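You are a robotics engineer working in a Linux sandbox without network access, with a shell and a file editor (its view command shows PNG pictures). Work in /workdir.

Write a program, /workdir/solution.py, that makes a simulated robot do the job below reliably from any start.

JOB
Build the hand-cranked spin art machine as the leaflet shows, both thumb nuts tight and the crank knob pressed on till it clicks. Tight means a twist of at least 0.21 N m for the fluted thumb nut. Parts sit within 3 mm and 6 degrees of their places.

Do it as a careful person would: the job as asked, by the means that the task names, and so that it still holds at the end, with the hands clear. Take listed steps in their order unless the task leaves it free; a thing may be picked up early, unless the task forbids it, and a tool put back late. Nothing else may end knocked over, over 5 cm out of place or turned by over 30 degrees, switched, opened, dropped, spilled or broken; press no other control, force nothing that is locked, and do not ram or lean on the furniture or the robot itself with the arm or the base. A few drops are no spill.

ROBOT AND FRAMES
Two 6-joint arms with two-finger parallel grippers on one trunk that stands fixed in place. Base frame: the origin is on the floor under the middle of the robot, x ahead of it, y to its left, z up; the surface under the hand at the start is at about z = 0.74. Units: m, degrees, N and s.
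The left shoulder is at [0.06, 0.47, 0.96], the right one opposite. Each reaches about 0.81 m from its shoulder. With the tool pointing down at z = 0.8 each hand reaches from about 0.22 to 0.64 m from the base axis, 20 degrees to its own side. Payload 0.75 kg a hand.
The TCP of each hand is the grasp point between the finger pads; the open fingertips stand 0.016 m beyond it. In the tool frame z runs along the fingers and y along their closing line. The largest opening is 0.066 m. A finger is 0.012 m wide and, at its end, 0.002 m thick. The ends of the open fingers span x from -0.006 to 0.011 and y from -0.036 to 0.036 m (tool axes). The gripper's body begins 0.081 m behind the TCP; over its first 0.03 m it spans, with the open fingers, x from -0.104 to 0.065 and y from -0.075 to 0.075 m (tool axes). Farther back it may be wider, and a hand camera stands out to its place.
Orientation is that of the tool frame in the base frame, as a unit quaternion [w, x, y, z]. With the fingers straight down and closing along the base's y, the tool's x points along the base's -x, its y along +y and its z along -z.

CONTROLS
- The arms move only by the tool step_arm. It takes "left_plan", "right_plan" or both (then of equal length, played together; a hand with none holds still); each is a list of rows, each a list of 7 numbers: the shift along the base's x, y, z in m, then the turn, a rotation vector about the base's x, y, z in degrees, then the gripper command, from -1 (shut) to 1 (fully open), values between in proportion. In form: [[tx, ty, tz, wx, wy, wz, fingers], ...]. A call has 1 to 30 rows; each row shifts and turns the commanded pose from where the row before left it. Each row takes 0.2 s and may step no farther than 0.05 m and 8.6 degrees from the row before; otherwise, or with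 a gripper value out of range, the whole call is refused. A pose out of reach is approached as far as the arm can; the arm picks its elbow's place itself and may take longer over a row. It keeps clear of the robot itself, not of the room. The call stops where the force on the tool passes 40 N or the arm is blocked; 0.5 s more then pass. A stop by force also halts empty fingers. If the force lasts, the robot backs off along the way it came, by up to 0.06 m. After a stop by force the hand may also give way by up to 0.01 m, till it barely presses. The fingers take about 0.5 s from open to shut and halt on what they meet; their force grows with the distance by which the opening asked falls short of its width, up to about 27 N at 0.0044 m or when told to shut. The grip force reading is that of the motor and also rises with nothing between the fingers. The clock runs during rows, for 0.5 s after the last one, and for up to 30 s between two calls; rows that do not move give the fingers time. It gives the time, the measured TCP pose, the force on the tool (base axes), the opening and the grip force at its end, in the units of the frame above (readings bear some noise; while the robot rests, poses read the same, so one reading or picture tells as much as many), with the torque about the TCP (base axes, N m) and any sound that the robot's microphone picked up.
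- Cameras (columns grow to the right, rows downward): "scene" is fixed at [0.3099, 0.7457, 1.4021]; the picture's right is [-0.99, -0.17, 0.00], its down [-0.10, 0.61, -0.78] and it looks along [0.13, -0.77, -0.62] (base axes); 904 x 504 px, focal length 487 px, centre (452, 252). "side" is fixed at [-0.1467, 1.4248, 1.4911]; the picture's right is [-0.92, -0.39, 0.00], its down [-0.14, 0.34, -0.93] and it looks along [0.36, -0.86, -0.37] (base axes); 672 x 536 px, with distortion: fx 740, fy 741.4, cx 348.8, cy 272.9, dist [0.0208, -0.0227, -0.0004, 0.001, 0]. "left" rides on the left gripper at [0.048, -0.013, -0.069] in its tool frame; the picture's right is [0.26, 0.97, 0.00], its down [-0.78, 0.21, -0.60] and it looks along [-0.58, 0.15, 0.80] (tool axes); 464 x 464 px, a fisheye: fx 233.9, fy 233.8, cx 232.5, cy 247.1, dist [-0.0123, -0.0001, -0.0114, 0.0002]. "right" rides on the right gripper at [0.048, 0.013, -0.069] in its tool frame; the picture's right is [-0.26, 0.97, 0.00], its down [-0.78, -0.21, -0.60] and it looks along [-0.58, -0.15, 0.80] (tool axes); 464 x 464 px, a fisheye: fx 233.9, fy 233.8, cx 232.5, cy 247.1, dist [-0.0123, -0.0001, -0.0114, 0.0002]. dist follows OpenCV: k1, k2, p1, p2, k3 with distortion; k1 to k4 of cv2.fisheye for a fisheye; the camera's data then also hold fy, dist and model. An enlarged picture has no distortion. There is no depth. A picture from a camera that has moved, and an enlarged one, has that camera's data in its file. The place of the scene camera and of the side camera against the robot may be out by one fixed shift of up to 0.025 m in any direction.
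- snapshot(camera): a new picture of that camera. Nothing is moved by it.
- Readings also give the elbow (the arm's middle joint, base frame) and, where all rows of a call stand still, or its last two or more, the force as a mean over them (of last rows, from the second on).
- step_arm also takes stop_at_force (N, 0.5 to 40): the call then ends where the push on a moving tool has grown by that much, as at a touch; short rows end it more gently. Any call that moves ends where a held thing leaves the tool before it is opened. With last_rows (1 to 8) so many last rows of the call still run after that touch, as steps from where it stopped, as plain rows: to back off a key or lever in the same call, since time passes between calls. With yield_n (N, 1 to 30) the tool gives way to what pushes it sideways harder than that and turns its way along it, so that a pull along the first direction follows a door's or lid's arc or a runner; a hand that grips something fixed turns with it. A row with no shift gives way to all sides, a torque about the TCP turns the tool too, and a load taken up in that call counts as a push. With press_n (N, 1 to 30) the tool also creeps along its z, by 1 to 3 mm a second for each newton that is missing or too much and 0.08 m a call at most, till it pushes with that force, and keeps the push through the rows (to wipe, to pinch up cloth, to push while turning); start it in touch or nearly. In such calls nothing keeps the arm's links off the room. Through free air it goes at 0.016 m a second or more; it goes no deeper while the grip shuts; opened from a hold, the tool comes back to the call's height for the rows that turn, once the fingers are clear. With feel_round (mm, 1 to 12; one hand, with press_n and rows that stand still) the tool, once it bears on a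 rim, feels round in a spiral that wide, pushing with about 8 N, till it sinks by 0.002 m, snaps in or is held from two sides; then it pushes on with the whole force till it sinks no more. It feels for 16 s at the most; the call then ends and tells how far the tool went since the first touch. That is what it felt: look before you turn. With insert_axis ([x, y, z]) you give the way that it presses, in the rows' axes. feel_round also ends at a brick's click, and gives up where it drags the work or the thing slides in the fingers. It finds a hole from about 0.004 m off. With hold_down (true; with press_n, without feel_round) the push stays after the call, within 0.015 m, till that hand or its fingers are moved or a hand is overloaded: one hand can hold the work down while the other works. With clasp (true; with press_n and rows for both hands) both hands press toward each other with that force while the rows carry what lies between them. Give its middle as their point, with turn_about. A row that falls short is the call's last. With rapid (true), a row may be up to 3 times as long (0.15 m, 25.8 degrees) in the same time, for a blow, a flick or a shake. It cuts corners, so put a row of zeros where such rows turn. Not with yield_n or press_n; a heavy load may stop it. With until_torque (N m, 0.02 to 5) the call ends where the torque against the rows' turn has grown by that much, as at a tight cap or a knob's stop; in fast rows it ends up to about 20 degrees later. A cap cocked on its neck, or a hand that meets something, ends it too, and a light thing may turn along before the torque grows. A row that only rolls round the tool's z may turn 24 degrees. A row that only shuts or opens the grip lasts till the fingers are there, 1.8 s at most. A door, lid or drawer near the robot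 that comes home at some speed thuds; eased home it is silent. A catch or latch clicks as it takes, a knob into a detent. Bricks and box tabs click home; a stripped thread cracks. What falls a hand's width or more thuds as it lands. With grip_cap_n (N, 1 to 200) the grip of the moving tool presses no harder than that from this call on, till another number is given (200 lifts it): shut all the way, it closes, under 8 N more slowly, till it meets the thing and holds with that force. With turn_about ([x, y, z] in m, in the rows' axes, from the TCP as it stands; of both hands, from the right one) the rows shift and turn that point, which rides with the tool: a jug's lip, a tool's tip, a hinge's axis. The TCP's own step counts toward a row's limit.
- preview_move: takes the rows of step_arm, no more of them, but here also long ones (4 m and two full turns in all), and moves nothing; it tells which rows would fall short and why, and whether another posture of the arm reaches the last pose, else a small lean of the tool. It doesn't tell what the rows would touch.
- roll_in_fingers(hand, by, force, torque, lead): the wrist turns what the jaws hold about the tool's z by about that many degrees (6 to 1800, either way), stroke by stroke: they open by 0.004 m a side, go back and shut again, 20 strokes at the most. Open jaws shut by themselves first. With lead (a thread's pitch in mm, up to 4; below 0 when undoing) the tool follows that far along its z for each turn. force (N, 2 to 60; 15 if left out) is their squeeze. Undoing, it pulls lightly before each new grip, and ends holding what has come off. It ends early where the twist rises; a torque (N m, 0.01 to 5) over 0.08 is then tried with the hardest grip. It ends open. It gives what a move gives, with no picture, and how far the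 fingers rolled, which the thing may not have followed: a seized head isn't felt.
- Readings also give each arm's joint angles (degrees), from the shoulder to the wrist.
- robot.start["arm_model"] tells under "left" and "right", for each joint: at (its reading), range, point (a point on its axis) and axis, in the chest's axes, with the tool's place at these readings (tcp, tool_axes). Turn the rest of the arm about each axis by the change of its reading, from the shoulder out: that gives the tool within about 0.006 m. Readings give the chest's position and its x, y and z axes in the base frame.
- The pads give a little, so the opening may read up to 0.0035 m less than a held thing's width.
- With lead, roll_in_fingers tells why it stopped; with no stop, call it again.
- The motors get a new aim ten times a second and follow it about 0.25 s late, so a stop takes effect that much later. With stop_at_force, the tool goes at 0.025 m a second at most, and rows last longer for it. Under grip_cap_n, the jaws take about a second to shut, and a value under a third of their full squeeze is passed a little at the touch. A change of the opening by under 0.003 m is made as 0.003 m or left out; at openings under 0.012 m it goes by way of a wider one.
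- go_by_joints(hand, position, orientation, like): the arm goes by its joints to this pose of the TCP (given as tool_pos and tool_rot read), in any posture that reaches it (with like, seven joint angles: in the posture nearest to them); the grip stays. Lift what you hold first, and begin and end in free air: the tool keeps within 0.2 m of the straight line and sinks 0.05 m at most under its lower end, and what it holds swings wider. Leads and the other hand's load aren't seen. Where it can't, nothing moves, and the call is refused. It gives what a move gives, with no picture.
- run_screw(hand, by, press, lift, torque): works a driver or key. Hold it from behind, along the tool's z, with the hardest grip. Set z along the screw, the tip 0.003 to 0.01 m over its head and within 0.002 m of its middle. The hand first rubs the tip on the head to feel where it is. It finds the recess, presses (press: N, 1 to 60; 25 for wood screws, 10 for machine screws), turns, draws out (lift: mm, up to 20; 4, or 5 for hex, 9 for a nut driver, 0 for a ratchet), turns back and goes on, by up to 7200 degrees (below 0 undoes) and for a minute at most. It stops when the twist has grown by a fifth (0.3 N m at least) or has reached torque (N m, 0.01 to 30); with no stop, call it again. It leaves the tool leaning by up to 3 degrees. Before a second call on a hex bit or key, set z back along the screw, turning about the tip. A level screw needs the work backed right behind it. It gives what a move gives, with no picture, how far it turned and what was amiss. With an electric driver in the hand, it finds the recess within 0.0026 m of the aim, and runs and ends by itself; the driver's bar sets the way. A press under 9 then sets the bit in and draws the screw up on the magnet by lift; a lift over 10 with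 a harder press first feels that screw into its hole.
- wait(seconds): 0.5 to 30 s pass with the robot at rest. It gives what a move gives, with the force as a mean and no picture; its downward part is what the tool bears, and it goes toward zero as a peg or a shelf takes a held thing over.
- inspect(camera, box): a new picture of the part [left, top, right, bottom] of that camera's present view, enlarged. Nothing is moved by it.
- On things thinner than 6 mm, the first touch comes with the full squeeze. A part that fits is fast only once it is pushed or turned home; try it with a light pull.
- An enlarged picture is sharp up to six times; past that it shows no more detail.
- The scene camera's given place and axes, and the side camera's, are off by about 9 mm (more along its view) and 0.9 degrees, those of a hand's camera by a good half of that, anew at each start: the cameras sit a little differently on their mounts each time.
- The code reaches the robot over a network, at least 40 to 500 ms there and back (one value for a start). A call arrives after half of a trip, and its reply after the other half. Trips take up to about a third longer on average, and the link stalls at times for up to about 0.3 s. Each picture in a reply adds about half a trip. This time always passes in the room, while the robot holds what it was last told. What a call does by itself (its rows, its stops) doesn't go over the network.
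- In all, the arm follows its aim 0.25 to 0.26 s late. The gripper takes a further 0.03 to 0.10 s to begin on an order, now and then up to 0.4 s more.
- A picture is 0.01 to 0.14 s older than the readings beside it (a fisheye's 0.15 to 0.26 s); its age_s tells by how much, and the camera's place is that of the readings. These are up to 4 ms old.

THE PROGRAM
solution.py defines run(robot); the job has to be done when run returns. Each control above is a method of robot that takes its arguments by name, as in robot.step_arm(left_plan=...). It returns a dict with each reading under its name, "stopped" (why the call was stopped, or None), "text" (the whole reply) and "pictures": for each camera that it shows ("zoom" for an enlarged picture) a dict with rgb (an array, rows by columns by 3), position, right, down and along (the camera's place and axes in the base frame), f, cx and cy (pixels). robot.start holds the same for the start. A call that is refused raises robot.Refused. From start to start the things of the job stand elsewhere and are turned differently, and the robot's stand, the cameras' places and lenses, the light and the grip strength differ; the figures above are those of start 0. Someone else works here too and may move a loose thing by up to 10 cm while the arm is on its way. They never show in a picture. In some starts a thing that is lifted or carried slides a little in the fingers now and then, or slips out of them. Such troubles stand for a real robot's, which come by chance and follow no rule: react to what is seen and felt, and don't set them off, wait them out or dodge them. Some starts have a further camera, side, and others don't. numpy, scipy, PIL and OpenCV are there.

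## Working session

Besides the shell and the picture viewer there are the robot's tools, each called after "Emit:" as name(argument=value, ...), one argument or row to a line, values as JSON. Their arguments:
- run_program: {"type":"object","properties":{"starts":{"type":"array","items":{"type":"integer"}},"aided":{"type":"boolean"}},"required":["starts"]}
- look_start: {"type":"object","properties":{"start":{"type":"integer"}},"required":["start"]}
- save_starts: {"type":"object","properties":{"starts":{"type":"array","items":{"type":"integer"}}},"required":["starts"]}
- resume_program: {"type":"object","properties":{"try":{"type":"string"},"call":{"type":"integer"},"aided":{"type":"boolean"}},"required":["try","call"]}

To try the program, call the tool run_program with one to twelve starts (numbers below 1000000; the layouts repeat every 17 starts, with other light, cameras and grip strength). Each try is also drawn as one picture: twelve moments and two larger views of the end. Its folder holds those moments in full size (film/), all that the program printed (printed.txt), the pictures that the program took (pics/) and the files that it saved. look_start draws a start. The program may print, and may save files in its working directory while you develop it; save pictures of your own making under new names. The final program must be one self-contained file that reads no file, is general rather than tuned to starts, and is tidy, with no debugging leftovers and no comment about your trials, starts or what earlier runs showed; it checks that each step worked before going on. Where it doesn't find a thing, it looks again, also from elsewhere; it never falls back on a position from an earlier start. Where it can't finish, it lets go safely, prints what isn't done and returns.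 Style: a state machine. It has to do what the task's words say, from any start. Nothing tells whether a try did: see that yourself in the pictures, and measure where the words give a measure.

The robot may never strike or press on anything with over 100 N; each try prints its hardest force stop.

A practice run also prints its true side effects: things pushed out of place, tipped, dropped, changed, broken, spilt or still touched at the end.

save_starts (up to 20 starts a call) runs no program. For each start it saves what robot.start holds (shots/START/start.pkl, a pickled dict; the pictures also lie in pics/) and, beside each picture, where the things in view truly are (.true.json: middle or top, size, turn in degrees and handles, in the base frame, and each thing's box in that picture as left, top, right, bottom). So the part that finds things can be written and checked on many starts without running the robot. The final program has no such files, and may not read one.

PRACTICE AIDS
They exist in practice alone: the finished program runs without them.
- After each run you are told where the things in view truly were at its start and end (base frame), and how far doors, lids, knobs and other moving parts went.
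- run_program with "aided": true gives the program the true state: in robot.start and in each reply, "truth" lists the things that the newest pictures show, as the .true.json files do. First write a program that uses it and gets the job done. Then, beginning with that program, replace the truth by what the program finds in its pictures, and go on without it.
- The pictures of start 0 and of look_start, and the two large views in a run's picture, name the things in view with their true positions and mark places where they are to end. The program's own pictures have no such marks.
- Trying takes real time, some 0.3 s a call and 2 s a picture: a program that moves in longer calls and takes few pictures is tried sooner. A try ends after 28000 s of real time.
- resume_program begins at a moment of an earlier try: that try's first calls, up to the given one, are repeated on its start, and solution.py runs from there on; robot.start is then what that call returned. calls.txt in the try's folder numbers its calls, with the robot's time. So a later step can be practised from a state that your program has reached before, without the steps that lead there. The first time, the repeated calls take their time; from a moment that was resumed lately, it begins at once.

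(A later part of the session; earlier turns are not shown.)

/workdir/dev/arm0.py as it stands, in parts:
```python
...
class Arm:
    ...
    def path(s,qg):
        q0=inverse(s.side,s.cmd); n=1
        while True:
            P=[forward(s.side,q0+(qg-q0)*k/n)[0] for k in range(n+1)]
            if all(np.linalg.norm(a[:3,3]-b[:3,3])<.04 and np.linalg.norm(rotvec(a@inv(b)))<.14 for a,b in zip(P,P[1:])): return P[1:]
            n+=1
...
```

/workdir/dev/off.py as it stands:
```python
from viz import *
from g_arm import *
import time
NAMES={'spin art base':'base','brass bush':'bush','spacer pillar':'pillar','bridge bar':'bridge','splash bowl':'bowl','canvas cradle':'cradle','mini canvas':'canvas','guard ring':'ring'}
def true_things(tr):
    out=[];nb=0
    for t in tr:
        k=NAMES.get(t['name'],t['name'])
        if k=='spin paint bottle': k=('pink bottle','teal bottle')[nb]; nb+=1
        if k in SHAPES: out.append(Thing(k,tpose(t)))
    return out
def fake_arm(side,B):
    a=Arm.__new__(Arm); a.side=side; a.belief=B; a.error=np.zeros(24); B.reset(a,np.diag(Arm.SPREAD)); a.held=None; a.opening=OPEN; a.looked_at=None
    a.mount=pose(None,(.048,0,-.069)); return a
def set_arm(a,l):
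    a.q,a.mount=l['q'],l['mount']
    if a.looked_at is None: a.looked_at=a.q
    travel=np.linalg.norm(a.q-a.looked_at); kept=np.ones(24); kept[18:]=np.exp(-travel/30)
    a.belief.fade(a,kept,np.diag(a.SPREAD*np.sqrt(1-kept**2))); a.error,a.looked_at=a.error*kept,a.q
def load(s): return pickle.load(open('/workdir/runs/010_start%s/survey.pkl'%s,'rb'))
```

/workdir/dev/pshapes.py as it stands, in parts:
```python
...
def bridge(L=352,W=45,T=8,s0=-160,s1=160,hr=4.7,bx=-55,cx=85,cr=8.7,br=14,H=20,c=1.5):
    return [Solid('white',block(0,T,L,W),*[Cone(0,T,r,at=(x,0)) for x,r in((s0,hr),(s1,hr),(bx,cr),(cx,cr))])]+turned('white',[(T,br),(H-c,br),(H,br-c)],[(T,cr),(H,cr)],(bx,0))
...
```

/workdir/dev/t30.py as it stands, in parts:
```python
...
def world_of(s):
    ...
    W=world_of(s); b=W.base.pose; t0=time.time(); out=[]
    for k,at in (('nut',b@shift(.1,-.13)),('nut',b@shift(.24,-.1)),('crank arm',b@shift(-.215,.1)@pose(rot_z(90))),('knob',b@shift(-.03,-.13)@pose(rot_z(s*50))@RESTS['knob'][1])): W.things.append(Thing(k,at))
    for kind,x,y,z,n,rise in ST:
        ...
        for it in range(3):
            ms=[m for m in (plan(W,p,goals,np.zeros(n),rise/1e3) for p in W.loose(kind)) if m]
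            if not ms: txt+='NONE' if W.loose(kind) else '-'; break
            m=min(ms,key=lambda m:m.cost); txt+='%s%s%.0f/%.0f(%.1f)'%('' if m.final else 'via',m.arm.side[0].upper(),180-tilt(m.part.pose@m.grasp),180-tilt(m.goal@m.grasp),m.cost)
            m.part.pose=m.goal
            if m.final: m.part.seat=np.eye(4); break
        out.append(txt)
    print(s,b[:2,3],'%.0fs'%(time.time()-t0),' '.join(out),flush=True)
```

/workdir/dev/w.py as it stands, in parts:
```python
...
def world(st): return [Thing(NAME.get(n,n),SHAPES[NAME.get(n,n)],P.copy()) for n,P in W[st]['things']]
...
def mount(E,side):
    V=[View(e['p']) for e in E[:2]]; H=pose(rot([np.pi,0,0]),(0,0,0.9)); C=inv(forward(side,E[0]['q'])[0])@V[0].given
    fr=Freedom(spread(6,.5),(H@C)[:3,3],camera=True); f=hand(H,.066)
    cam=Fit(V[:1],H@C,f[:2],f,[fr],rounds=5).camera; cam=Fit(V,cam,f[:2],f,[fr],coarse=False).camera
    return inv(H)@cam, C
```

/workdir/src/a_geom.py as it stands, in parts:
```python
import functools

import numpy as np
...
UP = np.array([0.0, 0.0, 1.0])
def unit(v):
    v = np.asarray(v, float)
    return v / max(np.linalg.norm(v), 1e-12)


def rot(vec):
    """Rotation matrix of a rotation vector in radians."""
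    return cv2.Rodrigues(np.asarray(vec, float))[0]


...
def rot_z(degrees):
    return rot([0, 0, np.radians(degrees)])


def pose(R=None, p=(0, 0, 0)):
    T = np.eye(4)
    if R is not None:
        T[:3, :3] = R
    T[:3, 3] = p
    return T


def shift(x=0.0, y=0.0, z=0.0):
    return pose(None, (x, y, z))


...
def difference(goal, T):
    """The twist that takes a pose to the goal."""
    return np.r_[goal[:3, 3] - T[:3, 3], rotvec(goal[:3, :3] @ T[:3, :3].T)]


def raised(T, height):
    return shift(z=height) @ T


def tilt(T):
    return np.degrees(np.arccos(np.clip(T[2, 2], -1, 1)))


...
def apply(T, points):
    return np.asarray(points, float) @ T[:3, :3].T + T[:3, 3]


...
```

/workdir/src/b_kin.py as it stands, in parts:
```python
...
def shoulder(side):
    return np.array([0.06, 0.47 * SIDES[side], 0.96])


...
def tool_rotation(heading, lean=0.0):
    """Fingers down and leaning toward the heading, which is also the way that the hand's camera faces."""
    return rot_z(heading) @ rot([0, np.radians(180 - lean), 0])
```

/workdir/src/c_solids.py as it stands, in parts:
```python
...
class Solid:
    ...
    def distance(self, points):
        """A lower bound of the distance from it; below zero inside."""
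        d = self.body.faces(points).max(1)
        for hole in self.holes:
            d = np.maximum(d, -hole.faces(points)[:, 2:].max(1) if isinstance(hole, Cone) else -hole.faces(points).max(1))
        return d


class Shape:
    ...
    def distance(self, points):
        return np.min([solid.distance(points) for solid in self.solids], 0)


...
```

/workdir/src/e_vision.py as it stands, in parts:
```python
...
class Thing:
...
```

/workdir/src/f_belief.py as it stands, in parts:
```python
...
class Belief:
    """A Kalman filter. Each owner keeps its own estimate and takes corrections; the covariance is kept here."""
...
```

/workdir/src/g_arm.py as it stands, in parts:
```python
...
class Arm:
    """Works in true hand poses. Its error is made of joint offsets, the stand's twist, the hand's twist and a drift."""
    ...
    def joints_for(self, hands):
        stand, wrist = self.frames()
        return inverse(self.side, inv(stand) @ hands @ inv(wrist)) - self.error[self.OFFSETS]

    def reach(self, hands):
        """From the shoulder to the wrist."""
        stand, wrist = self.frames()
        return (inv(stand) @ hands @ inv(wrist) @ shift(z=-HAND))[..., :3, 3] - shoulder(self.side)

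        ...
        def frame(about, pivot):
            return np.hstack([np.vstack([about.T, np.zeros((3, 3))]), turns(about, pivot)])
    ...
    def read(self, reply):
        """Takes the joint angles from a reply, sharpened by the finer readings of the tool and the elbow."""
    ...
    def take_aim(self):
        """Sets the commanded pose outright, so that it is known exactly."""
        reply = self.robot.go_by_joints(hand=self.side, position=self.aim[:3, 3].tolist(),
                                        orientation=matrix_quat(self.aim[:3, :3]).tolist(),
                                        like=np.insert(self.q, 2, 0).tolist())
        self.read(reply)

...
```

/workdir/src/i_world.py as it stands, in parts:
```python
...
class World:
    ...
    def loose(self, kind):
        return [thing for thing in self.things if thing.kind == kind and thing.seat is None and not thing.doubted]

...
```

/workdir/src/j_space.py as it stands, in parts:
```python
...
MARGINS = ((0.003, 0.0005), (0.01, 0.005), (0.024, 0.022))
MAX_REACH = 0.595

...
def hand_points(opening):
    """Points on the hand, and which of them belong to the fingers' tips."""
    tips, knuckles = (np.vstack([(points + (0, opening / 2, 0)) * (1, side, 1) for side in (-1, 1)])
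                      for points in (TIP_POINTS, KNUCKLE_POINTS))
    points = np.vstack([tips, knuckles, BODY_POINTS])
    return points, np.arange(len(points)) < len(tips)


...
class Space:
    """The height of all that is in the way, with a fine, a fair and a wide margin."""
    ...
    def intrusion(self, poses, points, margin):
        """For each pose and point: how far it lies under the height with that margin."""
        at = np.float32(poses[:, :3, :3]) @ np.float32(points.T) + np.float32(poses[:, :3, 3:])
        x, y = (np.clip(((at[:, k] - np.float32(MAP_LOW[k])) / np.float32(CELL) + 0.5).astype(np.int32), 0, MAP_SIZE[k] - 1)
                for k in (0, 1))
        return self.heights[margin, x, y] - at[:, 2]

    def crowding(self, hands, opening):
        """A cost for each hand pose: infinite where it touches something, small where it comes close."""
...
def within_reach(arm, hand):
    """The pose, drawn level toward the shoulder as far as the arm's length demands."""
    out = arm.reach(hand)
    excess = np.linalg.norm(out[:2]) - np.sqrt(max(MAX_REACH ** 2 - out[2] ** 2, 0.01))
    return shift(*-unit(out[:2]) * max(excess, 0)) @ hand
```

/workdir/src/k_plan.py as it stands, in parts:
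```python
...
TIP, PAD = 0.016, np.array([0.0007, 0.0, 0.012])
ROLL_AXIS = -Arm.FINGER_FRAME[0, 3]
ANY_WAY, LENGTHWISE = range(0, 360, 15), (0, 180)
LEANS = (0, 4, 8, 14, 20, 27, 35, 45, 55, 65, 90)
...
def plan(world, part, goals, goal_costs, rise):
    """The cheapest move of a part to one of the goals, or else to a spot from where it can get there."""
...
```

```bash
cd /workdir; ls runs/010_start0/pics | head -12; cat runs/010_start0/pics/$(ls runs/010_start0/pics | grep json | grep -v true | tail -1) | head -c 600; df -h /workdir | tail -1; du -sh runs dev
python - <<'E'
import re
p='/workdir/src/k_plan.py'
s=open(p).read()
a=s.index('LEANS = ')
head=s[:a]
new='''LEANS = (0, 4, 8, 14, 20, 24, 28, 31, 35, 40, 45, 55, 65, 90)
HOVER = 0.05
# Where a part may be held (mm): x and the height of the finger tips, its width there, the headings, a cost.
HOLDS = {"bush": [(0, 1.5, 19.9, ANY_WAY, 0)],
         "pillar": [(0, 22, 18, ANY_WAY, 0)],
         "crank gear": [(0, 13, 21.7, ANY_WAY, 0)],
         "double gear": [(0, 19.5, 21.8, ANY_WAY, 0)],
         "spindle gear": [(0, 19.5, 21.9, ANY_WAY, 0)],
         "bridge": [(-3, 1.5, 45.2, LENGTHWISE, 0), (SPINDLE_X, 9.8, 28, ANY_WAY, 1.0)],
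         "nut": [(0, 5, 30, ANY_WAY, 0)],
         "teal bottle": [(0, 65, 18.8, ANY_WAY, 0)],
         "pink bottle": [(0, 65, 18.8, ANY_WAY, 0)],
         "bowl": [(0, 7.7, 36.4, ANY_WAY, 0)],
         "cradle": [(0, 9, 57.4, LENGTHWISE, 0)],
         "canvas": [(0, 4, 49.6, LENGTHWISE, 0)],
         "ring": [(76.85, 5, 19.7, ANY_WAY, 0)],
         "crank arm": [(0, 3, 27.7, (-30, -15, 0, 15, 30, 150, 165, 180, 195, 210), 0), (CRANK_THROW, 12, 7.9, ANY_WAY, 2.0)],
         "knob": [(0, 6, 21.6, ANY_WAY, 0)]}
Grasps = collections.namedtuple("Grasps", "taken held width cost")


def opening_for(width):
    return np.minimum(width + 0.014, OPEN)


def some(grasps, chosen):
    return Grasps(*(column[chosen] for column in grasps))


@functools.lru_cache(None)
def grasps_of(kind):
    """Hand poses in a part's frame. A flat-sided part can be taken aslant, and then lines up with the pads."""
    found = []
    for x, height, width, headings, cost in HOLDS[kind]:
        points, tips = hand_points(opening_for(width / 1e3))
        for lean in sorted({*LEANS, *(-lean for lean in LEANS)}):
            slant = np.radians(abs(lean))
            pad = PAD * (0, 1, 1) + (ROLL_AXIS, 0, 0) if kind == "nut" else PAD
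            up = height / 1e3 + 0.004 * np.cos(slant) + 0.005 * np.sin(slant)
            for k, heading in enumerate(headings):
                middle = rot_z(heading) @ (0, x / 1e3, up) if kind == "ring" else np.array([x / 1e3, 0, up])
                grasp = pose(tool_rotation(heading, lean), middle) @ shift(*-pad)
                if k == 0 or kind in OBLONG:
                    free = SHAPES[kind].distance(apply(grasp, points[~tips])).min() > 0.003
                price = cost + (lean / 60) ** 2 + abs(lean) * 0.3 * (kind == "nut")
                if kind == "bridge":
                    price += abs(x * np.sin(np.radians(heading))) / 30
                for cant in (0, -4, 4, -8, 8)[:free * (5 if kind in ("cradle", "canvas") else 1)]:
                    taken = pose(rot([np.radians(cant), 0, 0]), middle + abs(cant) * 2e-4 * UP) @ shift(*-middle) @ grasp
                    found.append((taken, grasp, width / 1e3, price + abs(cant) / 4))
    return Grasps(*(np.array(column) for column in zip(*found)))


def strain(arm, hands, reach=MAX_REACH):
    """A cost for each hand pose: infinite where the arm can't take it, large where it is awkward."""
    q, out = arm.joints_for(hands), arm.reach(hands)
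    length = np.linalg.norm(out, axis=1)
    possible = ((q > JOINT_LOW + 8) & (q < JOINT_HIGH - 8)).all(1) & (q[:, 4] > 22) & (np.abs(q[:, 3]) < 110) \\
        & (length < reach) & (np.linalg.norm(out[:, :2], axis=1) > 0.14) & (hands[:, 2, 2] < -0.4)
    cost = 1 + hands[:, 2, 2] + 0.3 * np.clip((length - 0.565) / 0.03, 0, 2) ** 3 + 0.1 * (q[:, 5] / 120) ** 2 \\
        + 0.3 * (q[:, 3] / 60) ** 2
    return np.where(possible, cost, np.inf)


def rate(space, arm, places, grasps, widths, rise, reach=MAX_REACH):
    """The cost of each grasp at each place of the part, where the hand must also be able to rise."""
    hands = (np.array(places)[:, None] @ grasps).reshape(-1, 4, 4)
    widths = np.tile(widths, len(places))
    cost = strain(arm, hands, reach) + strain(arm, raised(hands, rise), FULL_REACH)
    for width in np.unique(widths):
        rows = np.flatnonzero(np.isfinite(cost) & (widths == width))
        _, first, same = np.unique(np.rint(hands[rows, :3].reshape(-1, 12) * 2e3), axis=0, return_index=True, return_inverse=True)
        if len(rows):
            cost[rows] += space.crowding(hands[rows[first]], opening_for(width))[same.ravel()]
    return cost.reshape(len(places), -1)


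class Move:
    """One arm takes a part with one grasp and brings it to one of its seats, or else to a spot on the table."""

    def __init__(self, cost, arm, part, grasp, seat=None, spot=None):
        self.cost, self.arm, self.part, self.grasp, self.seat, self.spot = cost, arm, part, grasp, seat, spot


class Planner:
    """Finds the cheapest move of a part toward its seats, over which it must be able to rise so far."""

    DETOUR = 2.5

    def __init__(self, world, part, seats, seat_costs, rise):
        self.world, self.part, self.seats, self.seat_costs, self.rise = world, part, seats, seat_costs, rise
        self.space, self.arms = Space(world, without=part), list(world.arms.values())
        self.grasps = grasps_of(part.kind)
        self.puts = {arm: self.seating(arm, self.grasps) for arm in self.arms}

    def seating(self, arm, grasps, reach=MAX_REACH):
        return 1.5 * rate(self.space, arm, self.seats, grasps.held, grasps.width, self.rise, reach) + self.seat_costs[:, None]

    def taking(self, arm, at, wanted):
        """The cost of each of the wanted grasps with the part at this pose."""
        cost = np.full(len(wanted), np.inf)
        rows = np.flatnonzero(wanted & (np.abs((at @ self.grasps.held)[:, 2, 1]) < 0.2))
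        if len(rows):
            grasps = some(self.grasps, rows)
            cost[rows] = rate(self.space, arm, [at], grasps.taken, grasps.width, HOVER, FULL_REACH)[0] + grasps.cost
        return cost

    def best(self):
        picks, moves = {}, []
        for arm in self.arms:
            turn = np.abs(arm.joints_for(raised(self.part.pose @ self.grasps.taken, HOVER)) - arm.q).max(1)
            picks[arm] = self.taking(arm, self.part.pose, turn >= 0) + np.minimum(turn / 100, 0.4)
            total = picks[arm] + self.puts[arm]
            seat, g = np.unravel_index(np.argmin(total), total.shape)
            moves.append(Move(total[seat, g], arm, self.part, some(self.grasps, g), seat=seat))
        if min(move.cost for move in moves) > 3 + self.DETOUR:
            moves += self.detours(picks)
        best = min(moves, key=lambda move: move.cost)
        return best if np.isfinite(best.cost) else None

    def detours(self, picks):
        """Moves to free spots on the table, each with the cost of the whole way to a seat."""
        firsts = {arm: cheapest(picks[arm]) for arm in self.arms}
        puts = {arm: self.puts[arm].min(0) for arm in self.arms}
        for spot in self.spots() if any(map(np.any, firsts.values())) else ():
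            onward = min(np.min(self.taking(arm, spot, cheapest(puts[arm] + self.grasps.cost, 200)) + puts[arm]) for arm in self.arms)
            for arm, chosen in firsts.items():
                grasps = some(self.grasps, chosen)
                if chosen.any() and np.isfinite(onward):
                    total = picks[arm][chosen] + rate(self.space, arm, [spot], grasps.held, grasps.width, HOVER)[0]
                    yield Move(total.min() + onward + self.DETOUR, arm, self.part, some(grasps, np.argmin(total)), spot=spot)

    def spots(self, count=40):
        """Poses of the part on the table and clear of all else, upright or lying as it does, near to both arms."""
        part, base = self.part, self.world.base.pose[:2, 3]
        grid = np.mgrid[-0.17:0.26:0.03, -0.45:0.46:0.03].reshape(2, -1).T + base
        grid = grid[grid[:, 0] > 0.23]
        lying = min(RESTS[part.kind], key=lambda rest: abs(tilt(rest) - tilt(part.pose)))
        for rest in [RESTS[part.kind][0]] + [lying] * (tilt(lying) > 20):
            yaws = ANY_WAY if part.kind in OBLONG or tilt(rest) > 20 else (0,)
            rest = rest if tilt(rest) < 20 else shift(z=rest[2, 3]) @ pose(part.pose[:3, :3])
            spots = np.array([pose(rot_z(angle), (*place, TABLE_Z)) @ rest for place in grid for angle in yaws])
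            outline = part.shape.points[::len(part.shape.points) // 150 + 1]
            clear = self.space.intrusion(raised(spots, 0.023), outline, 2).max(1) < 0
            low = shift(z=TABLE_Z + 0.023) @ np.diag([1, 1, 0, 1]) @ spots
            spots = spots[clear & (self.space.intrusion(low, outline, 2).max(1) < 0)
                          & ((spots[:, None, 0, :3] * outline).sum(2).min(1) + spots[:, 0, 3] > base[0] - 0.2)]
            far = np.max([np.linalg.norm(spots[:, :2, 3] - shoulder(side)[:2], axis=1) for side in SIDES], 0)
            far += np.random.default_rng(len(spots)).uniform(0, 0.1, len(spots))
            yield from spots[np.argsort(far)[:count if len(yaws) == 1 else 2 * count]]


def cheapest(costs, count=100):
    return np.isfinite(costs) & (costs <= np.sort(costs)[:count][-1])


def towing(world, bridge):
    """For a bridge out of reach: an arm, a pose with the shut fingers in the crank's hole, and how far to pull."""
    space = Space(world, without=bridge)
    outline = bridge.shape.points * (1, 1, 0) + 0.007 * UP
    pulls = np.arange(0.01, 0.15, 0.01)
    free = space.intrusion(np.array([bridge.pose @ shift(x=pull) for pull in pulls]), outline[outline[:, 0] > 0.17], 1).max(1) < 0
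    pull = pulls[np.logical_and.accumulate(free)].max(initial=0.03)
    hooks = np.array([pose(tool_rotation(heading, lean), (CRANK_X / 1e3, 0, 0.0025 + lean * 6e-5)) @ shift(-PAD[0], 0, -TIP)
                      for heading in ANY_WAY for lean in range(-32, 33, 4)])
    offers = [(rate(space, arm, [bridge.pose, bridge.pose @ shift(x=pull)], hooks, np.full(len(hooks), -0.014), HOVER).sum(0), arm)
              for arm in world.arms.values()]
    costs, arm = min(offers, key=lambda offer: offer[0].min())
    return (arm, hooks[np.argmin(costs)], pull) if np.isfinite(costs.min()) else None


def viewpoint(space, arm, point, distance, heading, lean=0):
    """The free hand pose nearest to this heading and lean from which the camera looks at the point."""
    ways = np.mgrid[-90:91:15, 0:51:5].reshape(2, -1).T
    behind = unit([-0.08, 0, 1]) * distance + arm.mount[:3, 3]
    hands = np.array([pose(tool_rotation(heading + turn, slant), point) @ shift(*-behind) for turn, slant in ways])
    cost = np.isinf(strain(arm, hands) + space.crowding(hands, OPEN)) * 1e9 + (ways[:, 0] / 2) ** 2 + (ways[:, 1] - lean) ** 2
    return hands[np.argmin(cost)] if cost.min() < 1e9 else None
'''
open(p,'w').write(head+new)
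p='/workdir/src/j_space.py'
s=open(p).read()
s=s.replace("MAX_REACH = 0.595","MAX_REACH, FULL_REACH = 0.595, 0.601").replace("np.sqrt(max(MAX_REACH ** 2","np.sqrt(max(FULL_REACH ** 2")
open(p,'w').write(s)
p='/workdir/src/a_geom.py'
s=open(p).read()
s=s.replace("import functools\n","import collections\nimport functools\n")
open(p,'w').write(s)
p='/workdir/dev/t30.py'
s=open(p).read()
s=s.replace("plan(W,p,goals,np.zeros(n),rise/1e3)","Planner(W,p,np.array(goals),np.zeros(n),rise/1e3).best()")
s=s.replace("""            if not ms: txt+='NONE' if W.loose(kind) else '-'; break
""","""            if not ms and kind=='bridge' and W.loose(kind) and it<2:
                br=W.loose(kind)[0]; tw=towing(W,br)
                if tw: txt+='tow%s%.0f/%.0f '%(tw[0].side[0],180-tilt(tw[1]),tw[2]*100); br.pose=br.pose@shift(x=tw[2]); continue
            if not ms: txt+='NONE' if W.loose(kind) else '-'; break
""")
s=s.replace("m=min(ms,key=lambda m:m.cost); txt","m=min(ms,key=lambda m:m.cost); m.final=m.spot is None; m.goal=goals[m.seat] if m.final else m.spot; m.grasp=m.grasp.taken; txt")
s=s.replace("out.append(txt)","out.append(txt) if 'via' in txt or 'NONE' in txt or kind=='bridge' or m.cost>3.3 else 0")
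s=s.replace("('nut',b@shift(.1,-.13)),('nut',b@shift(.24,-.1)),('crank arm',b@shift(-.215,.1)@pose(rot_z(90))),('knob',b@shift(-.03,-.13)@pose(rot_z(s*50))@RESTS['knob'][1])): W.things.append(Thing(k,at))","""('nut',np.eye(4)),('nut',np.eye(4)),('crank arm',np.eye(4)),('knob',RESTS['knob'][1])):
        sp=Space(W); rng=np.random.default_rng(s+len(W.things))
        while 1:
            t=Thing(k,pose(rot_z(rng.uniform(0,360)),b[:3,3]+(rng.uniform(-.17,.1),rng.uniform(-.4,.4),0))@at)
            if sp.intrusion(raised(t.pose,.024)[None],t.shape.points,2).max()<0: break
        W.things.append(t)""")
open(p,'w').write(s)
E
cd dev; (OMP_NUM_THREADS=1 python t30.py 0 1 2 3 4 5 6 7 > o1.txt 2>&1 &  OMP_NUM_THREADS=1 python t30.py 8 9 10 11 12 13 14 15 16 > o2.txt 2>&1; wait); cat o1.txt o2.txt
```

```text
000_left.json
000_left.png
000_right.json
000_right.png
000_scene.json
000_scene.png
000_side.json
000_side.png
008_left.json
008_left.png
010_zoom.json
010_zoom.png
{"position": [0.3774, -0.5132, 1.0279], "right": [0.2525, 0.9676, 0.0004], "down": [0.774, -0.2022, 0.5999], "along": [0.5806, -0.1511, -0.8001], "f": 418.7, "cx": 21.2, "cy": 512.6, "age_s": 0.188}/dev/vda        252G  2.6G   79G   4% /
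1.1G	runs
40M	dev
Traceback (most recent call last):
  File "/workdir/dev/t30.py", line 26, in <module>
    ms=[m for m in (Planner(W,p,np.array(goals),np.zeros(n),rise/1e3).best() for p in W.loose(kind)) if m]
                   ^^^^^^^^^^^^^^^^^^^^^^^^^^^^^^^^^^^^^^^^^^^^^^^^^^^^^^^^^^^^^^^^^^^^^^^^^^^^^^^^^
  File "/workdir/dev/t30.py", line 26, in <genexpr>
    ms=[m for m in (Planner(W,p,np.array(goals),np.zeros(n),rise/1e3).best() for p in W.loose(kind)) if m]
                    ~~~~~~~~~~~~~~~~~~~~~~~~~~~~~~~~~~~~~~~~~~~~~~~~~~~~~~^^
  File "/workdir/src/k_plan.py", line 125, in best
    moves += self.detours(picks)
  File "/workdir/src/k_plan.py", line 133, in detours
    for spot in self.spots() if any(map(np.any, firsts.values())) else ():
                ^^^^^^^^^^^^^^^^^^^^^^^^^^^^^^^^^^^^^^^^^^^^^^^^^^^^^^^^^
  File "/workdir/src/k_plan.py", line 147, in spots
    for rest in [RESTS[part.kind][0]] + [lying] * (tilt(lying) > 20):
                                        ~~~~~~~~^~~~~~~~~~~~~~~~~~~~
TypeError: can't multiply sequence by non-int of type 'numpy.bool'
Traceback (most recent call last):
  File "/workdir/dev/t30.py", line 26, in <module>
    ms=[m for m in (Planner(W,p,np.array(goals),np.zeros(n),rise/1e3).best() for p in W.loose(kind)) if m]
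                   ^^^^^^^^^^^^^^^^^^^^^^^^^^^^^^^^^^^^^^^^^^^^^^^^^^^^^^^^^^^^^^^^^^^^^^^^^^^^^^^^^
  File "/workdir/dev/t30.py", line 26, in <genexpr>
    ms=[m for m in (Planner(W,p,np.array(goals),np.zeros(n),rise/1e3).best() for p in W.loose(kind)) if m]
                    ~~~~~~~~~~~~~~~~~~~~~~~~~~~~~~~~~~~~~~~~~~~~~~~~~~~~~~^^
  File "/workdir/src/k_plan.py", line 125, in best
    moves += self.detours(picks)
  File "/workdir/src/k_plan.py", line 133, in detours
    for spot in self.spots() if any(map(np.any, firsts.values())) else ():
                ^^^^^^^^^^^^^^^^^^^^^^^^^^^^^^^^^^^^^^^^^^^^^^^^^^^^^^^^^
  File "/workdir/src/k_plan.py", line 147, in spots
    for rest in [RESTS[part.kind][0]] + [lying] * (tilt(lying) > 20):
                                        ~~~~~~~~^~~~~~~~~~~~~~~~~~~~
TypeError: can't multiply sequence by non-int of type 'numpy.bool'
```

```bash
cd /workdir; sed -i 's/for rest in \[RESTS\[part.kind\]\[0\]\] + \[lying\] \* (tilt(lying) > 20):/for rest in (np.eye(4), lying) if tilt(lying) > 20 else (np.eye(4),):/' src/k_plan.py; cd dev; (OMP_NUM_THREADS=1 python t30.py 0 1 2 3 4 5 6 7 > o1.txt 2>&1 &  OMP_NUM_THREADS=1 python t30.py 8 9 10 11 12 13 14 15 16 > o2.txt 2>&1; wait); cat o1.txt o2.txt
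```

```text
0 [ 0.5 -0.1] 6s bridge:towr28/14 R31/31(4.9) teal bottle:R45/45(4.1) knob:viaL42/45(7.3)R0/0(0.4)
1 [0.42 0.03] 6s bridge:L28/28(4.3) teal bottle:viaR0/0(3.0)L0/0(0.4) cradle:R28/28(3.4) crank arm:viaL0/0(4.5)R4/4(0.5) knob:NONE
2 [ 0.38 -0.05] 4s bush:L14/14(3.4) bush:NONE bridge:L28/28(4.2) knob:NONE
3 [ 0.48 -0.02] 5s bridge:towr20/14 R24/24(1.7) nut:viaR0/0(4.5)L0/0(0.5) teal bottle:viaR0/0(3.0)L4/4(0.5) cradle:R28/28(3.4) crank arm:R20/20(3.6) knob:R42/45(4.2)
4 [ 0.45 -0.06] 5s bridge:towr12/14 R8/8(0.7) teal bottle:R40/40(3.4) cradle:R16/16(4.0) crank arm:viaL0/0(3.9)R0/0(0.7) knob:viaL47/40(7.7)R0/0(0.5)
5 [ 0.47 -0.01] 7s pillar:viaR4/4(4.8)L0/0(1.9) bridge:viaL40/40(10.8)L20/20(1.9) nut:viaL0/0(2.9)R0/0(0.4) teal bottle:viaR0/0(3.0)L0/0(0.4) cradle:R31/31(4.6) crank arm:viaL24/24(4.8)R0/0(0.5) knob:NONE
6 [0.48 0.  ] 4s spindle gear:R40/40(3.8) bridge:L28/28(4.3) teal bottle:viaR0/0(2.9)L4/4(0.4) pink bottle:R55/55(5.0) cradle:R35/35(4.7) canvas:R35/35(3.8) knob:R47/40(5.1)
7 [0.36 0.09] 4s bush:L28/28(4.8) pillar:L20/20(3.7) bridge:L8/8(1.1) nut:R8/8(4.1) teal bottle:viaR0/0(3.1)L0/0(0.4) cradle:R36/36(6.1) canvas:R35/35(3.4) knob:NONE
8 [ 0.4  -0.11] 7s bridge:R14/14(1.7) nut:viaL0/0(3.4)R0/0(0.6) cradle:NONE crank arm:viaL4/4(5.5)R0/0(1.8) knob:NONE
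9 [ 0.39 -0.07] 5s bush:L20/20(3.6) bush:L28/28(4.6) bridge:L31/31(4.5) canvas:R21/21(4.7) crank arm:viaL4/4(7.3)R4/4(3.7) knob:NONE
10 [ 0.4  -0.05] 5s bush:R14/14(3.3) bush:NONE bridge:R28/28(2.1) nut:viaR4/4(5.4)L0/0(0.4) crank arm:viaL14/14(5.4)R8/8(1.6) knob:NONE
11 [0.38 0.05] 5s bush:L14/14(3.3) bridge:L14/14(3.5) nut:viaR0/0(4.5)L0/0(0.6) teal bottle:viaR0/0(3.1)L0/0(0.4) cradle:R28/28(3.3) crank arm:L8/8(3.8) knob:NONE
12 [0.38 0.  ] 5s pillar:NONE bridge:R35/35(3.6) teal bottle:viaR0/0(3.0)L0/0(0.4) crank arm:L31/31(5.7) knob:R47/40(4.4)
13 [0.43 0.  ] 7s bush:viaR4/4(5.5)L0/0(1.8) pillar:viaR0/0(4.4)L0/0(1.9) bridge:viaL35/35(8.6)L8/8(2.7) nut:viaL0/0(3.0)R0/0(0.4) teal bottle:viaR4/4(3.0)L0/0(0.4) cradle:viaR14/14(4.6)L4/4(0.9) knob:NONE
14 [ 0.43 -0.11] 5s bush:R31/31(4.3) bridge:R24/24(1.8) knob:viaL47/40(6.8)R8/8(0.5)
15 [ 0.42 -0.01] 5s bridge:L28/28(4.2) nut:viaR0/0(3.2)L0/0(0.4) teal bottle:viaR4/4(2.9)L0/0(0.4) cradle:R15/15(4.7) crank arm:viaL4/4(4.5)R4/4(0.7) knob:R42/45(4.6)
16 [0.48 0.05] 6s bush:L28/28(3.7) bush:NONE spindle gear:R45/45(4.1) bridge:L24/24(5.3) teal bottle:viaR4/4(2.8)L0/0(0.4) pink bottle:viaR0/0(2.9)L0/0(0.4) cradle:viaR20/20(4.9)L0/0(0.8) canvas:viaR0/0(3.0)L0/0(0.5) knob:viaL3/3(11.8)R42/45(4.8)
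```

```bash
cd /workdir; python - <<'E'
p='/workdir/src/k_plan.py'
s=open(p).read()
s=s.replace('''    def taking(self, arm, at, wanted):
        """The cost of each of the wanted grasps with the part at this pose."""
        cost = np.full(len(wanted), np.inf)
        rows = np.flatnonzero(wanted & (np.abs((at @ self.grasps.held)[:, 2, 1]) < 0.2))
        if len(rows):
            grasps = some(self.grasps, rows)
            cost[rows] = rate(self.space, arm, [at], grasps.taken, grasps.width, HOVER, FULL_REACH)[0] + grasps.cost
        return cost
''','''    def taking(self, arm, at, extra, count):
        """With the part at this pose: the cost of each grasp on top of its extra, tried for so many cheap ones."""
        cost = np.where(np.abs((at @ self.grasps.held)[:, 2, 1]) < 0.2, self.grasps.cost + extra, np.inf)
        chosen = cheapest(cost, count)
        grasps, cost[~chosen] = some(self.grasps, chosen), np.inf
        cost[chosen] += rate(self.space, arm, [at], grasps.taken, grasps.width, HOVER, FULL_REACH)[0]
        return cost
''')
s=s.replace("self.taking(arm, self.part.pose, turn >= 0) + np.minimum(turn / 100, 0.4)","self.taking(arm, self.part.pose, np.minimum(turn / 100, 0.4), len(turn))")
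s=s.replace("> 3 + self.DETOUR:","> min(puts.min() for puts in self.puts.values()) + self.DETOUR + 0.5:")
s=s.replace("min(np.min(self.taking(arm, spot, cheapest(puts[arm] + self.grasps.cost, 200)) + puts[arm]) for arm in self.arms)","min(self.taking(arm, spot, puts[arm], 200).min() for arm in self.arms)")
s=s.replace("price = cost + (lean / 60) ** 2 +","price = cost + (lean / 60) ** 2 + (kind != \"knob\") * (lean / 38) ** 4 +")
s=s.replace("DETOUR = 2.5","DETOUR = 2.0")
s=s.replace("cost.reshape(len(places), -1)","cost.reshape(len(places), len(grasps))")
open(p,'w').write(s)
p='/workdir/dev/t30.py'
s=open(p).read()
s=s.replace("            if not ms: txt+='NONE'","""            if not ms and W.loose(kind):
                p=W.loose(kind)[0]; P=Planner(W,p,np.array(goals),np.zeros(n),rise/1e3); txt+='%s[%s]'%(p.pose[:2,3],' '.join('%d/%d'%(np.isfinite(P.taking(a,p.pose,0,9999)).sum(),np.isfinite(P.puts[a].min(0)).sum()) for a in P.arms))
            if not ms: txt+='NONE'""")
s=s.replace("or m.cost>3.3","or m.cost>4")
open(p,'w').write(s)
E
cd dev; (OMP_NUM_THREADS=1 python t30.py 0 1 2 3 4 5 6 7 > o1.txt 2>&1 &  OMP_NUM_THREADS=1 python t30.py 8 9 10 11 12 13 14 15 16 > o2.txt 2>&1; wait); cat o1.txt o2.txt
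```

```text
0 [ 0.5 -0.1] 7s bridge:towr28/14 R28/28(5.2) teal bottle:viaR0/0(3.2)L24/24(1.2) knob:viaL42/45(6.8)R0/0(0.4)
1 [0.42 0.03] 9s bridge:L28/28(4.6) teal bottle:viaR0/0(2.5)L0/0(0.4) pink bottle:viaR0/0(2.4)L0/0(0.4) crank arm:viaL0/0(4.0)R4/4(0.5) knob:viaR3/3(11.9)R42/45(5.5)
2 [ 0.38 -0.05] 6s bush:[ 0.21 -0.06][0/528 0/528]NONE bridge:L28/28(4.5) teal bottle:viaR4/4(2.4)L0/0(0.4) knob:[0.38 0.25][2/0 0/576]NONE
3 [ 0.48 -0.02] 8s bridge:towr20/14 R24/24(1.8) nut:viaR0/0(4.0)L0/0(0.5) teal bottle:viaR0/0(2.5)L4/4(0.5) pink bottle:viaR0/0(2.5)L0/0(0.4) knob:R42/45(4.2)
4 [ 0.45 -0.06] 7s bridge:towr12/14 R8/8(0.7) teal bottle:viaR0/0(2.5)L4/4(0.5) cradle:R16/16(4.1) crank arm:viaL0/0(3.4)R0/0(0.7) knob:viaL47/40(7.2)R0/0(0.5)
5 [ 0.47 -0.01] 10s pillar:viaR4/4(4.3)L0/0(1.9) bridge:viaL40/40(11.6)L20/20(1.9) nut:viaL0/0(2.4)R0/0(0.4) teal bottle:viaR0/0(2.5)L0/0(0.4) pink bottle:viaR0/0(2.4)L0/0(0.4) cradle:viaR4/4(3.9)L8/8(1.1) canvas:viaR0/0(2.7)L8/8(0.7) crank arm:viaL24/24(4.4)R0/0(0.5) knob:viaR3/3(9.3)R42/45(5.0)
6 [0.48 0.  ] 7s spindle gear:viaR20/20(3.9)L20/20(0.9) bridge:L28/28(4.6) teal bottle:viaR0/0(2.4)L4/4(0.4) pink bottle:viaR0/0(2.6)L0/0(0.4) cradle:R35/35(5.5) canvas:R35/35(4.5) knob:R47/40(5.1)
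7 [0.36 0.09] 7s bush:L28/28(5.1) bridge:L8/8(1.1) nut:R8/8(4.1) teal bottle:viaR0/0(2.6)L0/0(0.4) pink bottle:viaR0/0(2.4)L0/0(0.4) cradle:R32/32(6.8) knob:[0.22 0.09][0/432 0/576]NONE
8 [ 0.4  -0.11] 7s bridge:R14/14(1.7) nut:viaL0/0(2.9)R0/0(0.6) cradle:[ 0.38 -0.34][0/120 0/170]NONE crank arm:viaL4/4(5.0)R0/0(1.8) knob:[0.48 0.27][6/0 0/576]NONE
9 [ 0.39 -0.07] 8s bush:L28/28(4.9) bridge:L28/28(4.9) canvas:R21/21(4.7) crank arm:viaL4/4(6.8)R4/4(3.7) knob:[0.44 0.21][2/0 0/576]NONE
10 [ 0.4  -0.05] 6s bush:[0.21 0.02][0/528 0/528]NONE bridge:R28/28(2.4) nut:viaR4/4(4.9)L0/0(0.4) teal bottle:viaR4/4(2.4)L0/0(0.4) crank arm:viaL14/14(5.0)R8/8(1.6) knob:[0.48 0.2 ][2/0 0/576]NONE
11 [0.38 0.05] 9s bridge:L14/14(3.5) nut:viaR0/0(4.0)L0/0(0.6) teal bottle:viaR0/0(2.6)L0/0(0.4) pink bottle:viaR4/4(2.4)L0/0(0.4) crank arm:viaL8/8(3.3)R8/8(0.7) knob:viaR3/3(11.7)R42/45(6.4)
12 [0.38 0.  ] 6s pillar:[ 0.19 -0.12][0/576 0/24]NONE bridge:L20/20(4.1) teal bottle:viaR0/0(2.5)L0/0(0.4) crank arm:viaL8/8(5.7)R0/0(1.5) knob:R47/40(4.4)
13 [0.43 0.  ] 8s bush:viaR4/4(5.0)L0/0(1.8) pillar:viaR0/0(3.9)L0/0(1.9) bridge:viaL35/35(8.8)L8/8(2.7) nut:viaL0/0(2.5)R0/0(0.4) teal bottle:viaR4/4(2.5)L0/0(0.4) cradle:viaR14/14(4.1)L4/4(0.9) knob:[0.41 0.22][0/72 0/576]NONE
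14 [ 0.43 -0.11] 6s bush:viaL0/0(3.8)R0/0(1.8) bridge:R24/24(1.9) knob:viaL47/40(6.3)R8/8(0.5)
15 [ 0.42 -0.01] 8s bridge:L28/28(4.5) nut:viaR0/0(2.7)L0/0(0.4) teal bottle:viaR4/4(2.4)L0/0(0.4) cradle:R15/15(4.7) crank arm:viaL4/4(4.0)R4/4(0.7) knob:R42/45(4.6)
16 [0.48 0.05] 8s bush:[0.67 0.08][0/528 0/0]NONE spindle gear:viaR4/4(2.5)L0/0(0.4) bridge:L24/24(5.5) teal bottle:viaR4/4(2.3)L0/0(0.4) pink bottle:viaR0/0(2.4)L0/0(0.4) cradle:viaR20/20(4.5)L0/0(0.8) canvas:viaR0/0(2.5)L0/0(0.5) knob:viaL3/3(9.5)R42/45(4.5)
```

```bash
cd /workdir; python - <<'E'
p='/workdir/src/k_plan.py'
s=open(p).read()
a=s.index("    def taking(self"); b=s.index("def cheapest(")
s=s[:a]+'''    def taking(self, arm, places, extra, count):
        """For places where the part rests alike: the cost of each grasp on top of its extra, for so many cheap ones."""
        price = np.where(np.abs((places[0] @ self.grasps.held)[:, 2, 1]) < 0.2, self.grasps.cost + extra, np.inf)
        chosen, cost = cheapest(price, count), np.full((len(places), len(price)), np.inf)
        grasps = some(self.grasps, chosen)
        cost[:, chosen] = rate(self.space, arm, places, grasps.taken, grasps.width, HOVER, FULL_REACH) + price[chosen]
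        return cost

    def best(self):
        picks, moves = {}, []
        for arm in self.arms:
            turn = np.abs(arm.joints_for(raised(self.part.pose @ self.grasps.taken, HOVER)) - arm.q).max(1)
            picks[arm] = self.taking(arm, [self.part.pose], np.minimum(turn / 100, 0.4), len(turn))[0]
            total = picks[arm] + self.puts[arm]
            seat, g = np.unravel_index(np.argmin(total), total.shape)
            moves.append(Move(total[seat, g], arm, self.part, some(self.grasps, g), seat=seat))
        if min(move.cost for move in moves) > min(puts.min() for puts in self.puts.values()) + self.DETOUR + 0.5:
            moves += self.detours({arm: cost for arm, cost in picks.items() if np.isfinite(cost).any()})
        best = min(moves, key=lambda move: move.cost)
        return best if np.isfinite(best.cost) else None

    def detours(self, picks):
        """Moves to free spots on the table, each with the cost of the whole way to a seat."""
        for spots in self.spots() if picks else ():
            onward = np.min([self.taking(arm, spots, self.puts[arm].min(0), 150).min(1) for arm in self.arms], 0)
            spots, onward = spots[cheapest(onward, 60)], onward[cheapest(onward, 60)]
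            for arm, cost in picks.items() if len(spots) else ():
                grasps = some(self.grasps, cheapest(cost))
                total = cost[cheapest(cost)] + rate(self.space, arm, spots, grasps.held, grasps.width, HOVER) + onward[:, None]
                spot, g = np.unravel_index(np.argmin(total), total.shape)
                yield Move(total[spot, g] + self.DETOUR, arm, self.part, some(grasps, g), spot=spots[spot])

    def spots(self):
        """Poses of the part on the table, clear of all else and near to both arms: upright, then lying as it does."""
        part, base = self.part, self.world.base.pose[:2, 3]
        grid = np.mgrid[-0.17:0.26:0.03, -0.45:0.46:0.03].reshape(2, -1).T + base
        outline = part.shape.points[::len(part.shape.points) // 150 + 1]
        lying = pose(part.pose[:3, :3], (0, 0, -(part.shape.points @ part.pose[2, :3]).min()))
        for rest, count in ((np.eye(4), 400 if part.kind in OBLONG else 50), (lying, 1000))[:2 if tilt(lying) > 20 else 1]:
            spots = np.array([pose(rot_z(angle), (*place, TABLE_Z)) @ rest for place in grid
                              for angle in (ANY_WAY if count > 50 else (0,))])
            shadows = shift(z=TABLE_Z + 0.023) @ np.diag([1, 1, 0, 1]) @ spots
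            nearest = (spots[:, 0, :3] @ outline.T).min(1) + spots[:, 0, 3]
            spots = spots[(self.space.intrusion(shadows, outline, 2).max(1) < 0) & (nearest > max(base[0] - 0.2, 0.22))]
            far = np.max([np.linalg.norm(spots[:, :2, 3] - shoulder(side)[:2], axis=1) for side in SIDES], 0)
            if len(spots):
                yield spots[np.argsort(far + np.random.default_rng(len(spots)).uniform(0, 0.15, len(spots)))[:count]]


'''+s[b:]
open(p,'w').write(s)
p='/workdir/dev/t30.py'
s=open(p).read()
s=s.replace("P.taking(a,p.pose,0,9999)","P.taking(a,[p.pose],0,9999)")
open(p,'w').write(s)
E
cd dev; cat > t34.py <<'E'
from t30 import *
for s,kind,xy in ((2,'bush',(.21,-.06)),(10,'bush',(.21,.02)),(12,'pillar',(.19,-.12)),(16,'bush',(.67,.08)),(8,'cradle',(.38,-.34))):
    W=world_of(s); p=min(W.loose(kind),key=lambda t:np.linalg.norm(t.pose[:2,3]-xy))
    print(s,kind,p.pose[:2,3]*1e3,round(yaw(p.pose)),[(t.kind,np.round((t.pose[:2,3]-p.pose[:2,3])*1e3)) for t in W.things if t is not p and np.linalg.norm(t.pose[:2,3]-p.pose[:2,3])<.14])
    if s==16: L=pickle.load(open('W16.pkl','rb')); print('leaflet',L.leaflet.pose[:2,3]-L.base.pose[:2,3],yaw(L.leaflet.pose)); W.things[-1].pose=W.base.pose@inv(L.base.pose)@L.leaflet.pose
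    sp=Space(W,without=p); g=grasps_of(kind); h=p.pose@g.taken; pts,tips=hand_points(opening_for(g.width[0]))
    for a in W.arms.values():
        ok=np.isfinite(strain(a,h,FULL_REACH)+strain(a,raised(h,.05),FULL_REACH))
        if ok.any():
            i1=sp.intrusion(h[ok],pts,1-tips); i0=sp.intrusion(h[ok],pts,0); k=np.argmin(i1.max(1)+np.maximum(i0.max(1),0))
            print('  ',a.side,ok.sum(),'ok fine',(i0.max(1)<0).sum(),'best intr %.1f at'%(i1[k].max()*1e3),pts[np.argmax(i1[k])]*1e3,'lean %.0f'%(180-tilt(h[ok][k])),'x',h[ok][k][:3,0],'z',h[ok][k][:3,2])
E
OMP_NUM_THREADS=1 python t34.py
```

```text
2 bush [212. -64.] 123 [('pillar', array([66., 11.])), ('pink bottle', array([ 60., -59.]))]
   left 291 ok fine 2 best intr 9.8 at [-27. -76. -67.] lean 35 x [ 0.69  0.45 -0.57] z [-0.48 -0.31 -0.82]
   right 444 ok fine 4 best intr 7.8 at [ 51.61 -26.   -58.06] lean 20 x [-0.92  0.2   0.34] z [-0.33  0.07 -0.94]
10 bush [208.  21.] 12 [('bush', array([  5., -75.])), ('pillar', array([ 62., -82.])), ('pillar', array([28., 37.]))]
   left 407 ok fine 0 best intr 12.6 at [ 20.5 -76.  -67. ] lean 31 x [-0.72  0.47  0.52] z [-0.43  0.28 -0.86]
   right 361 ok fine 1 best intr 10.9 at [ 30. -76. -67.] lean 40 x [-0.64  0.42  0.64] z [-0.54  0.35 -0.77]
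12 pillar [ 191. -120.] -95 [('bush', array([36.,  1.])), ('teal bottle', array([  51., -116.]))]
   left 147 ok fine 0 best intr 71.5 at [-4.3 16.  16. ] lean 35 x [-0.63 -0.53  0.57] z [-0.44 -0.37 -0.82]
   right 459 ok fine 0 best intr 62.4 at [  5.7 -16.   16. ] lean 65 x [-0.42  0.04  0.91] z [-0.9   0.08 -0.42]
16 bush [665.  83.] 71 [('bridge', array([-61., -42.])), ('leaflet', array([ 34., -33.]))]
leaflet [ 0.24 -0.04] -92.92553909046599
8 cradle [ 377. -338.] -4 [('spindle gear', array([  48., -116.])), ('pink bottle', array([-103.,   64.])), ('canvas', array([ -56., -107.]))]
   right 131 ok fine 119 best intr -9.0 at [ -4.3 -33.   16. ] lean 35 x [-0.82  0.06  0.57] z [-0.57  0.04 -0.82]
```

```bash
cd /workdir/dev; python - <<'E'
import cv2,json,glob,numpy as np
ims=[]
for s in (12,10,2):
    for c in ('scene','side'):
        f='/workdir/shots/%d/pics/000_%s.png'%(s,c)
        im=cv2.imread(f)
        if im is None: continue
        j=json.load(open(f[:-4]+'.true.json'))['things']
        t=min([t for t in j if t['name'] in('brass bush','spacer pillar')],key=lambda t:t['centre'][0]); b=t['box']; cx,cy=(b[0]+b[2])//2,(b[1]+b[3])//2
        im=cv2.copyMakeBorder(im,100,100,120,120,cv2.BORDER_CONSTANT)[cy:cy+200,cx:cx+240]
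        im=(255*(im/255)**.6).astype(np.uint8)
        ims.append(cv2.putText(cv2.resize(im,None,fx=2,fy=2,interpolation=cv2.INTER_CUBIC),'%d %s'%(s,c),(5,20),0,.7,(0,0,255),2))
while len(ims)%3: ims.append(ims[0]*0)
cv2.imwrite('m.png',np.vstack([np.hstack(ims[k:k+3]) for k in range(0,len(ims),3)]))
E
```

```text
(no output)
```

View /workdir/dev/m.png

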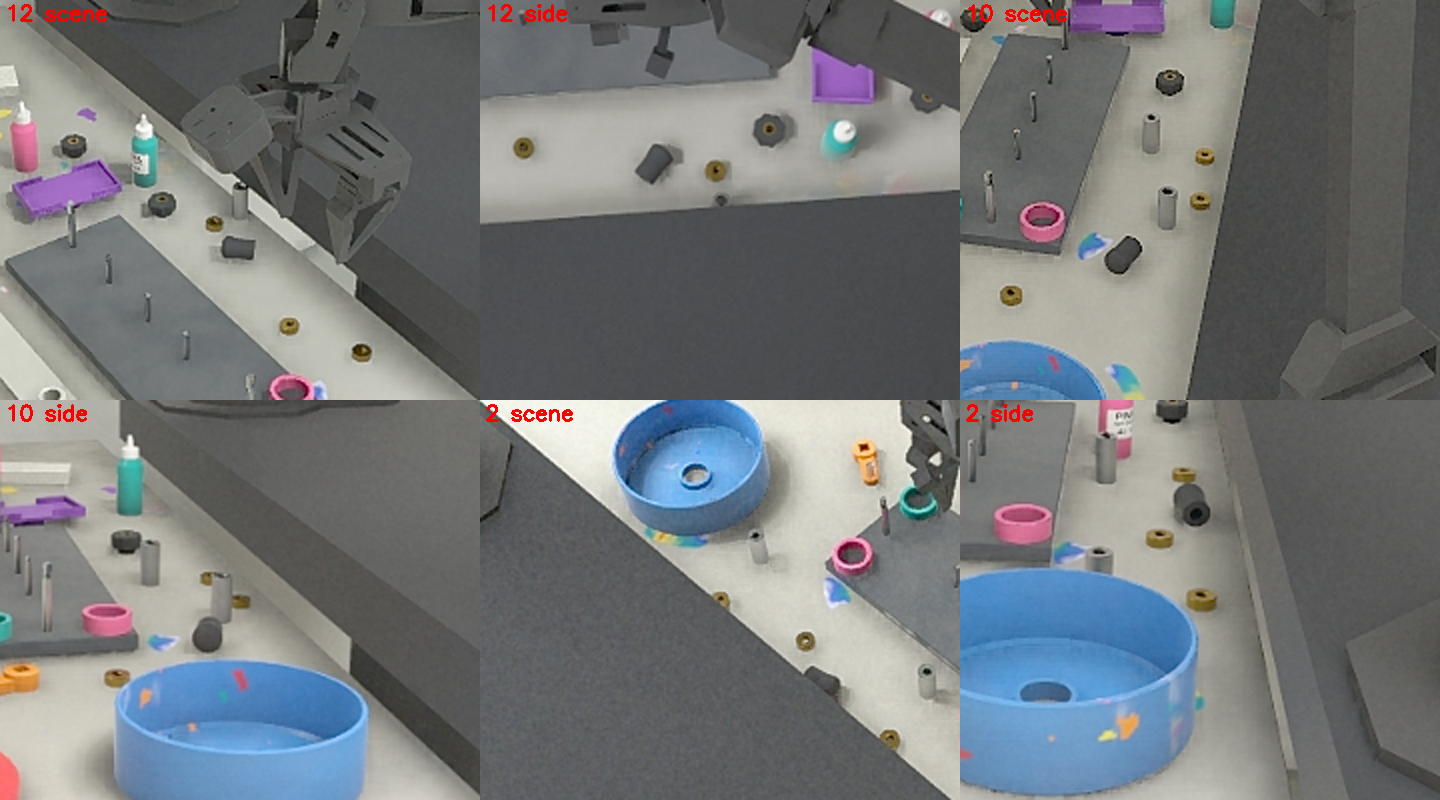

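```bash
cd /workdir
cat > solution.py <<'E'
import sys,os; sys.path[:0]=['/workdir/src','/workdir/dev']
from g_arm import *
def run(robot):
    B=Belief(); a=Arm(robot,'right',B); a.take_aim(); f=open('log.txt','w')
    for heading,lean in ((180,0),(180,20),(180,35),(0,0),(0,-20),(0,-35),(90,0),(135,25)):
        T=pose(tool_rotation(heading,lean),(0.3,-0.12,0.775))
        rows=[]; cur=a.aim
        for G in (raised(T,.2),T):
            d=difference(G,cur); rows.append([*d[:3],*np.degrees(d[3:]),-0.1]); cur=G
        rows+=[[-0.005,0,0,0,0,0,-0.1]]*27
        r=robot.preview_move(right_plan=np.array(rows).tolist())
        print(heading,lean,r['text'][:700],file=f)
E
```

```text
(no output)
```

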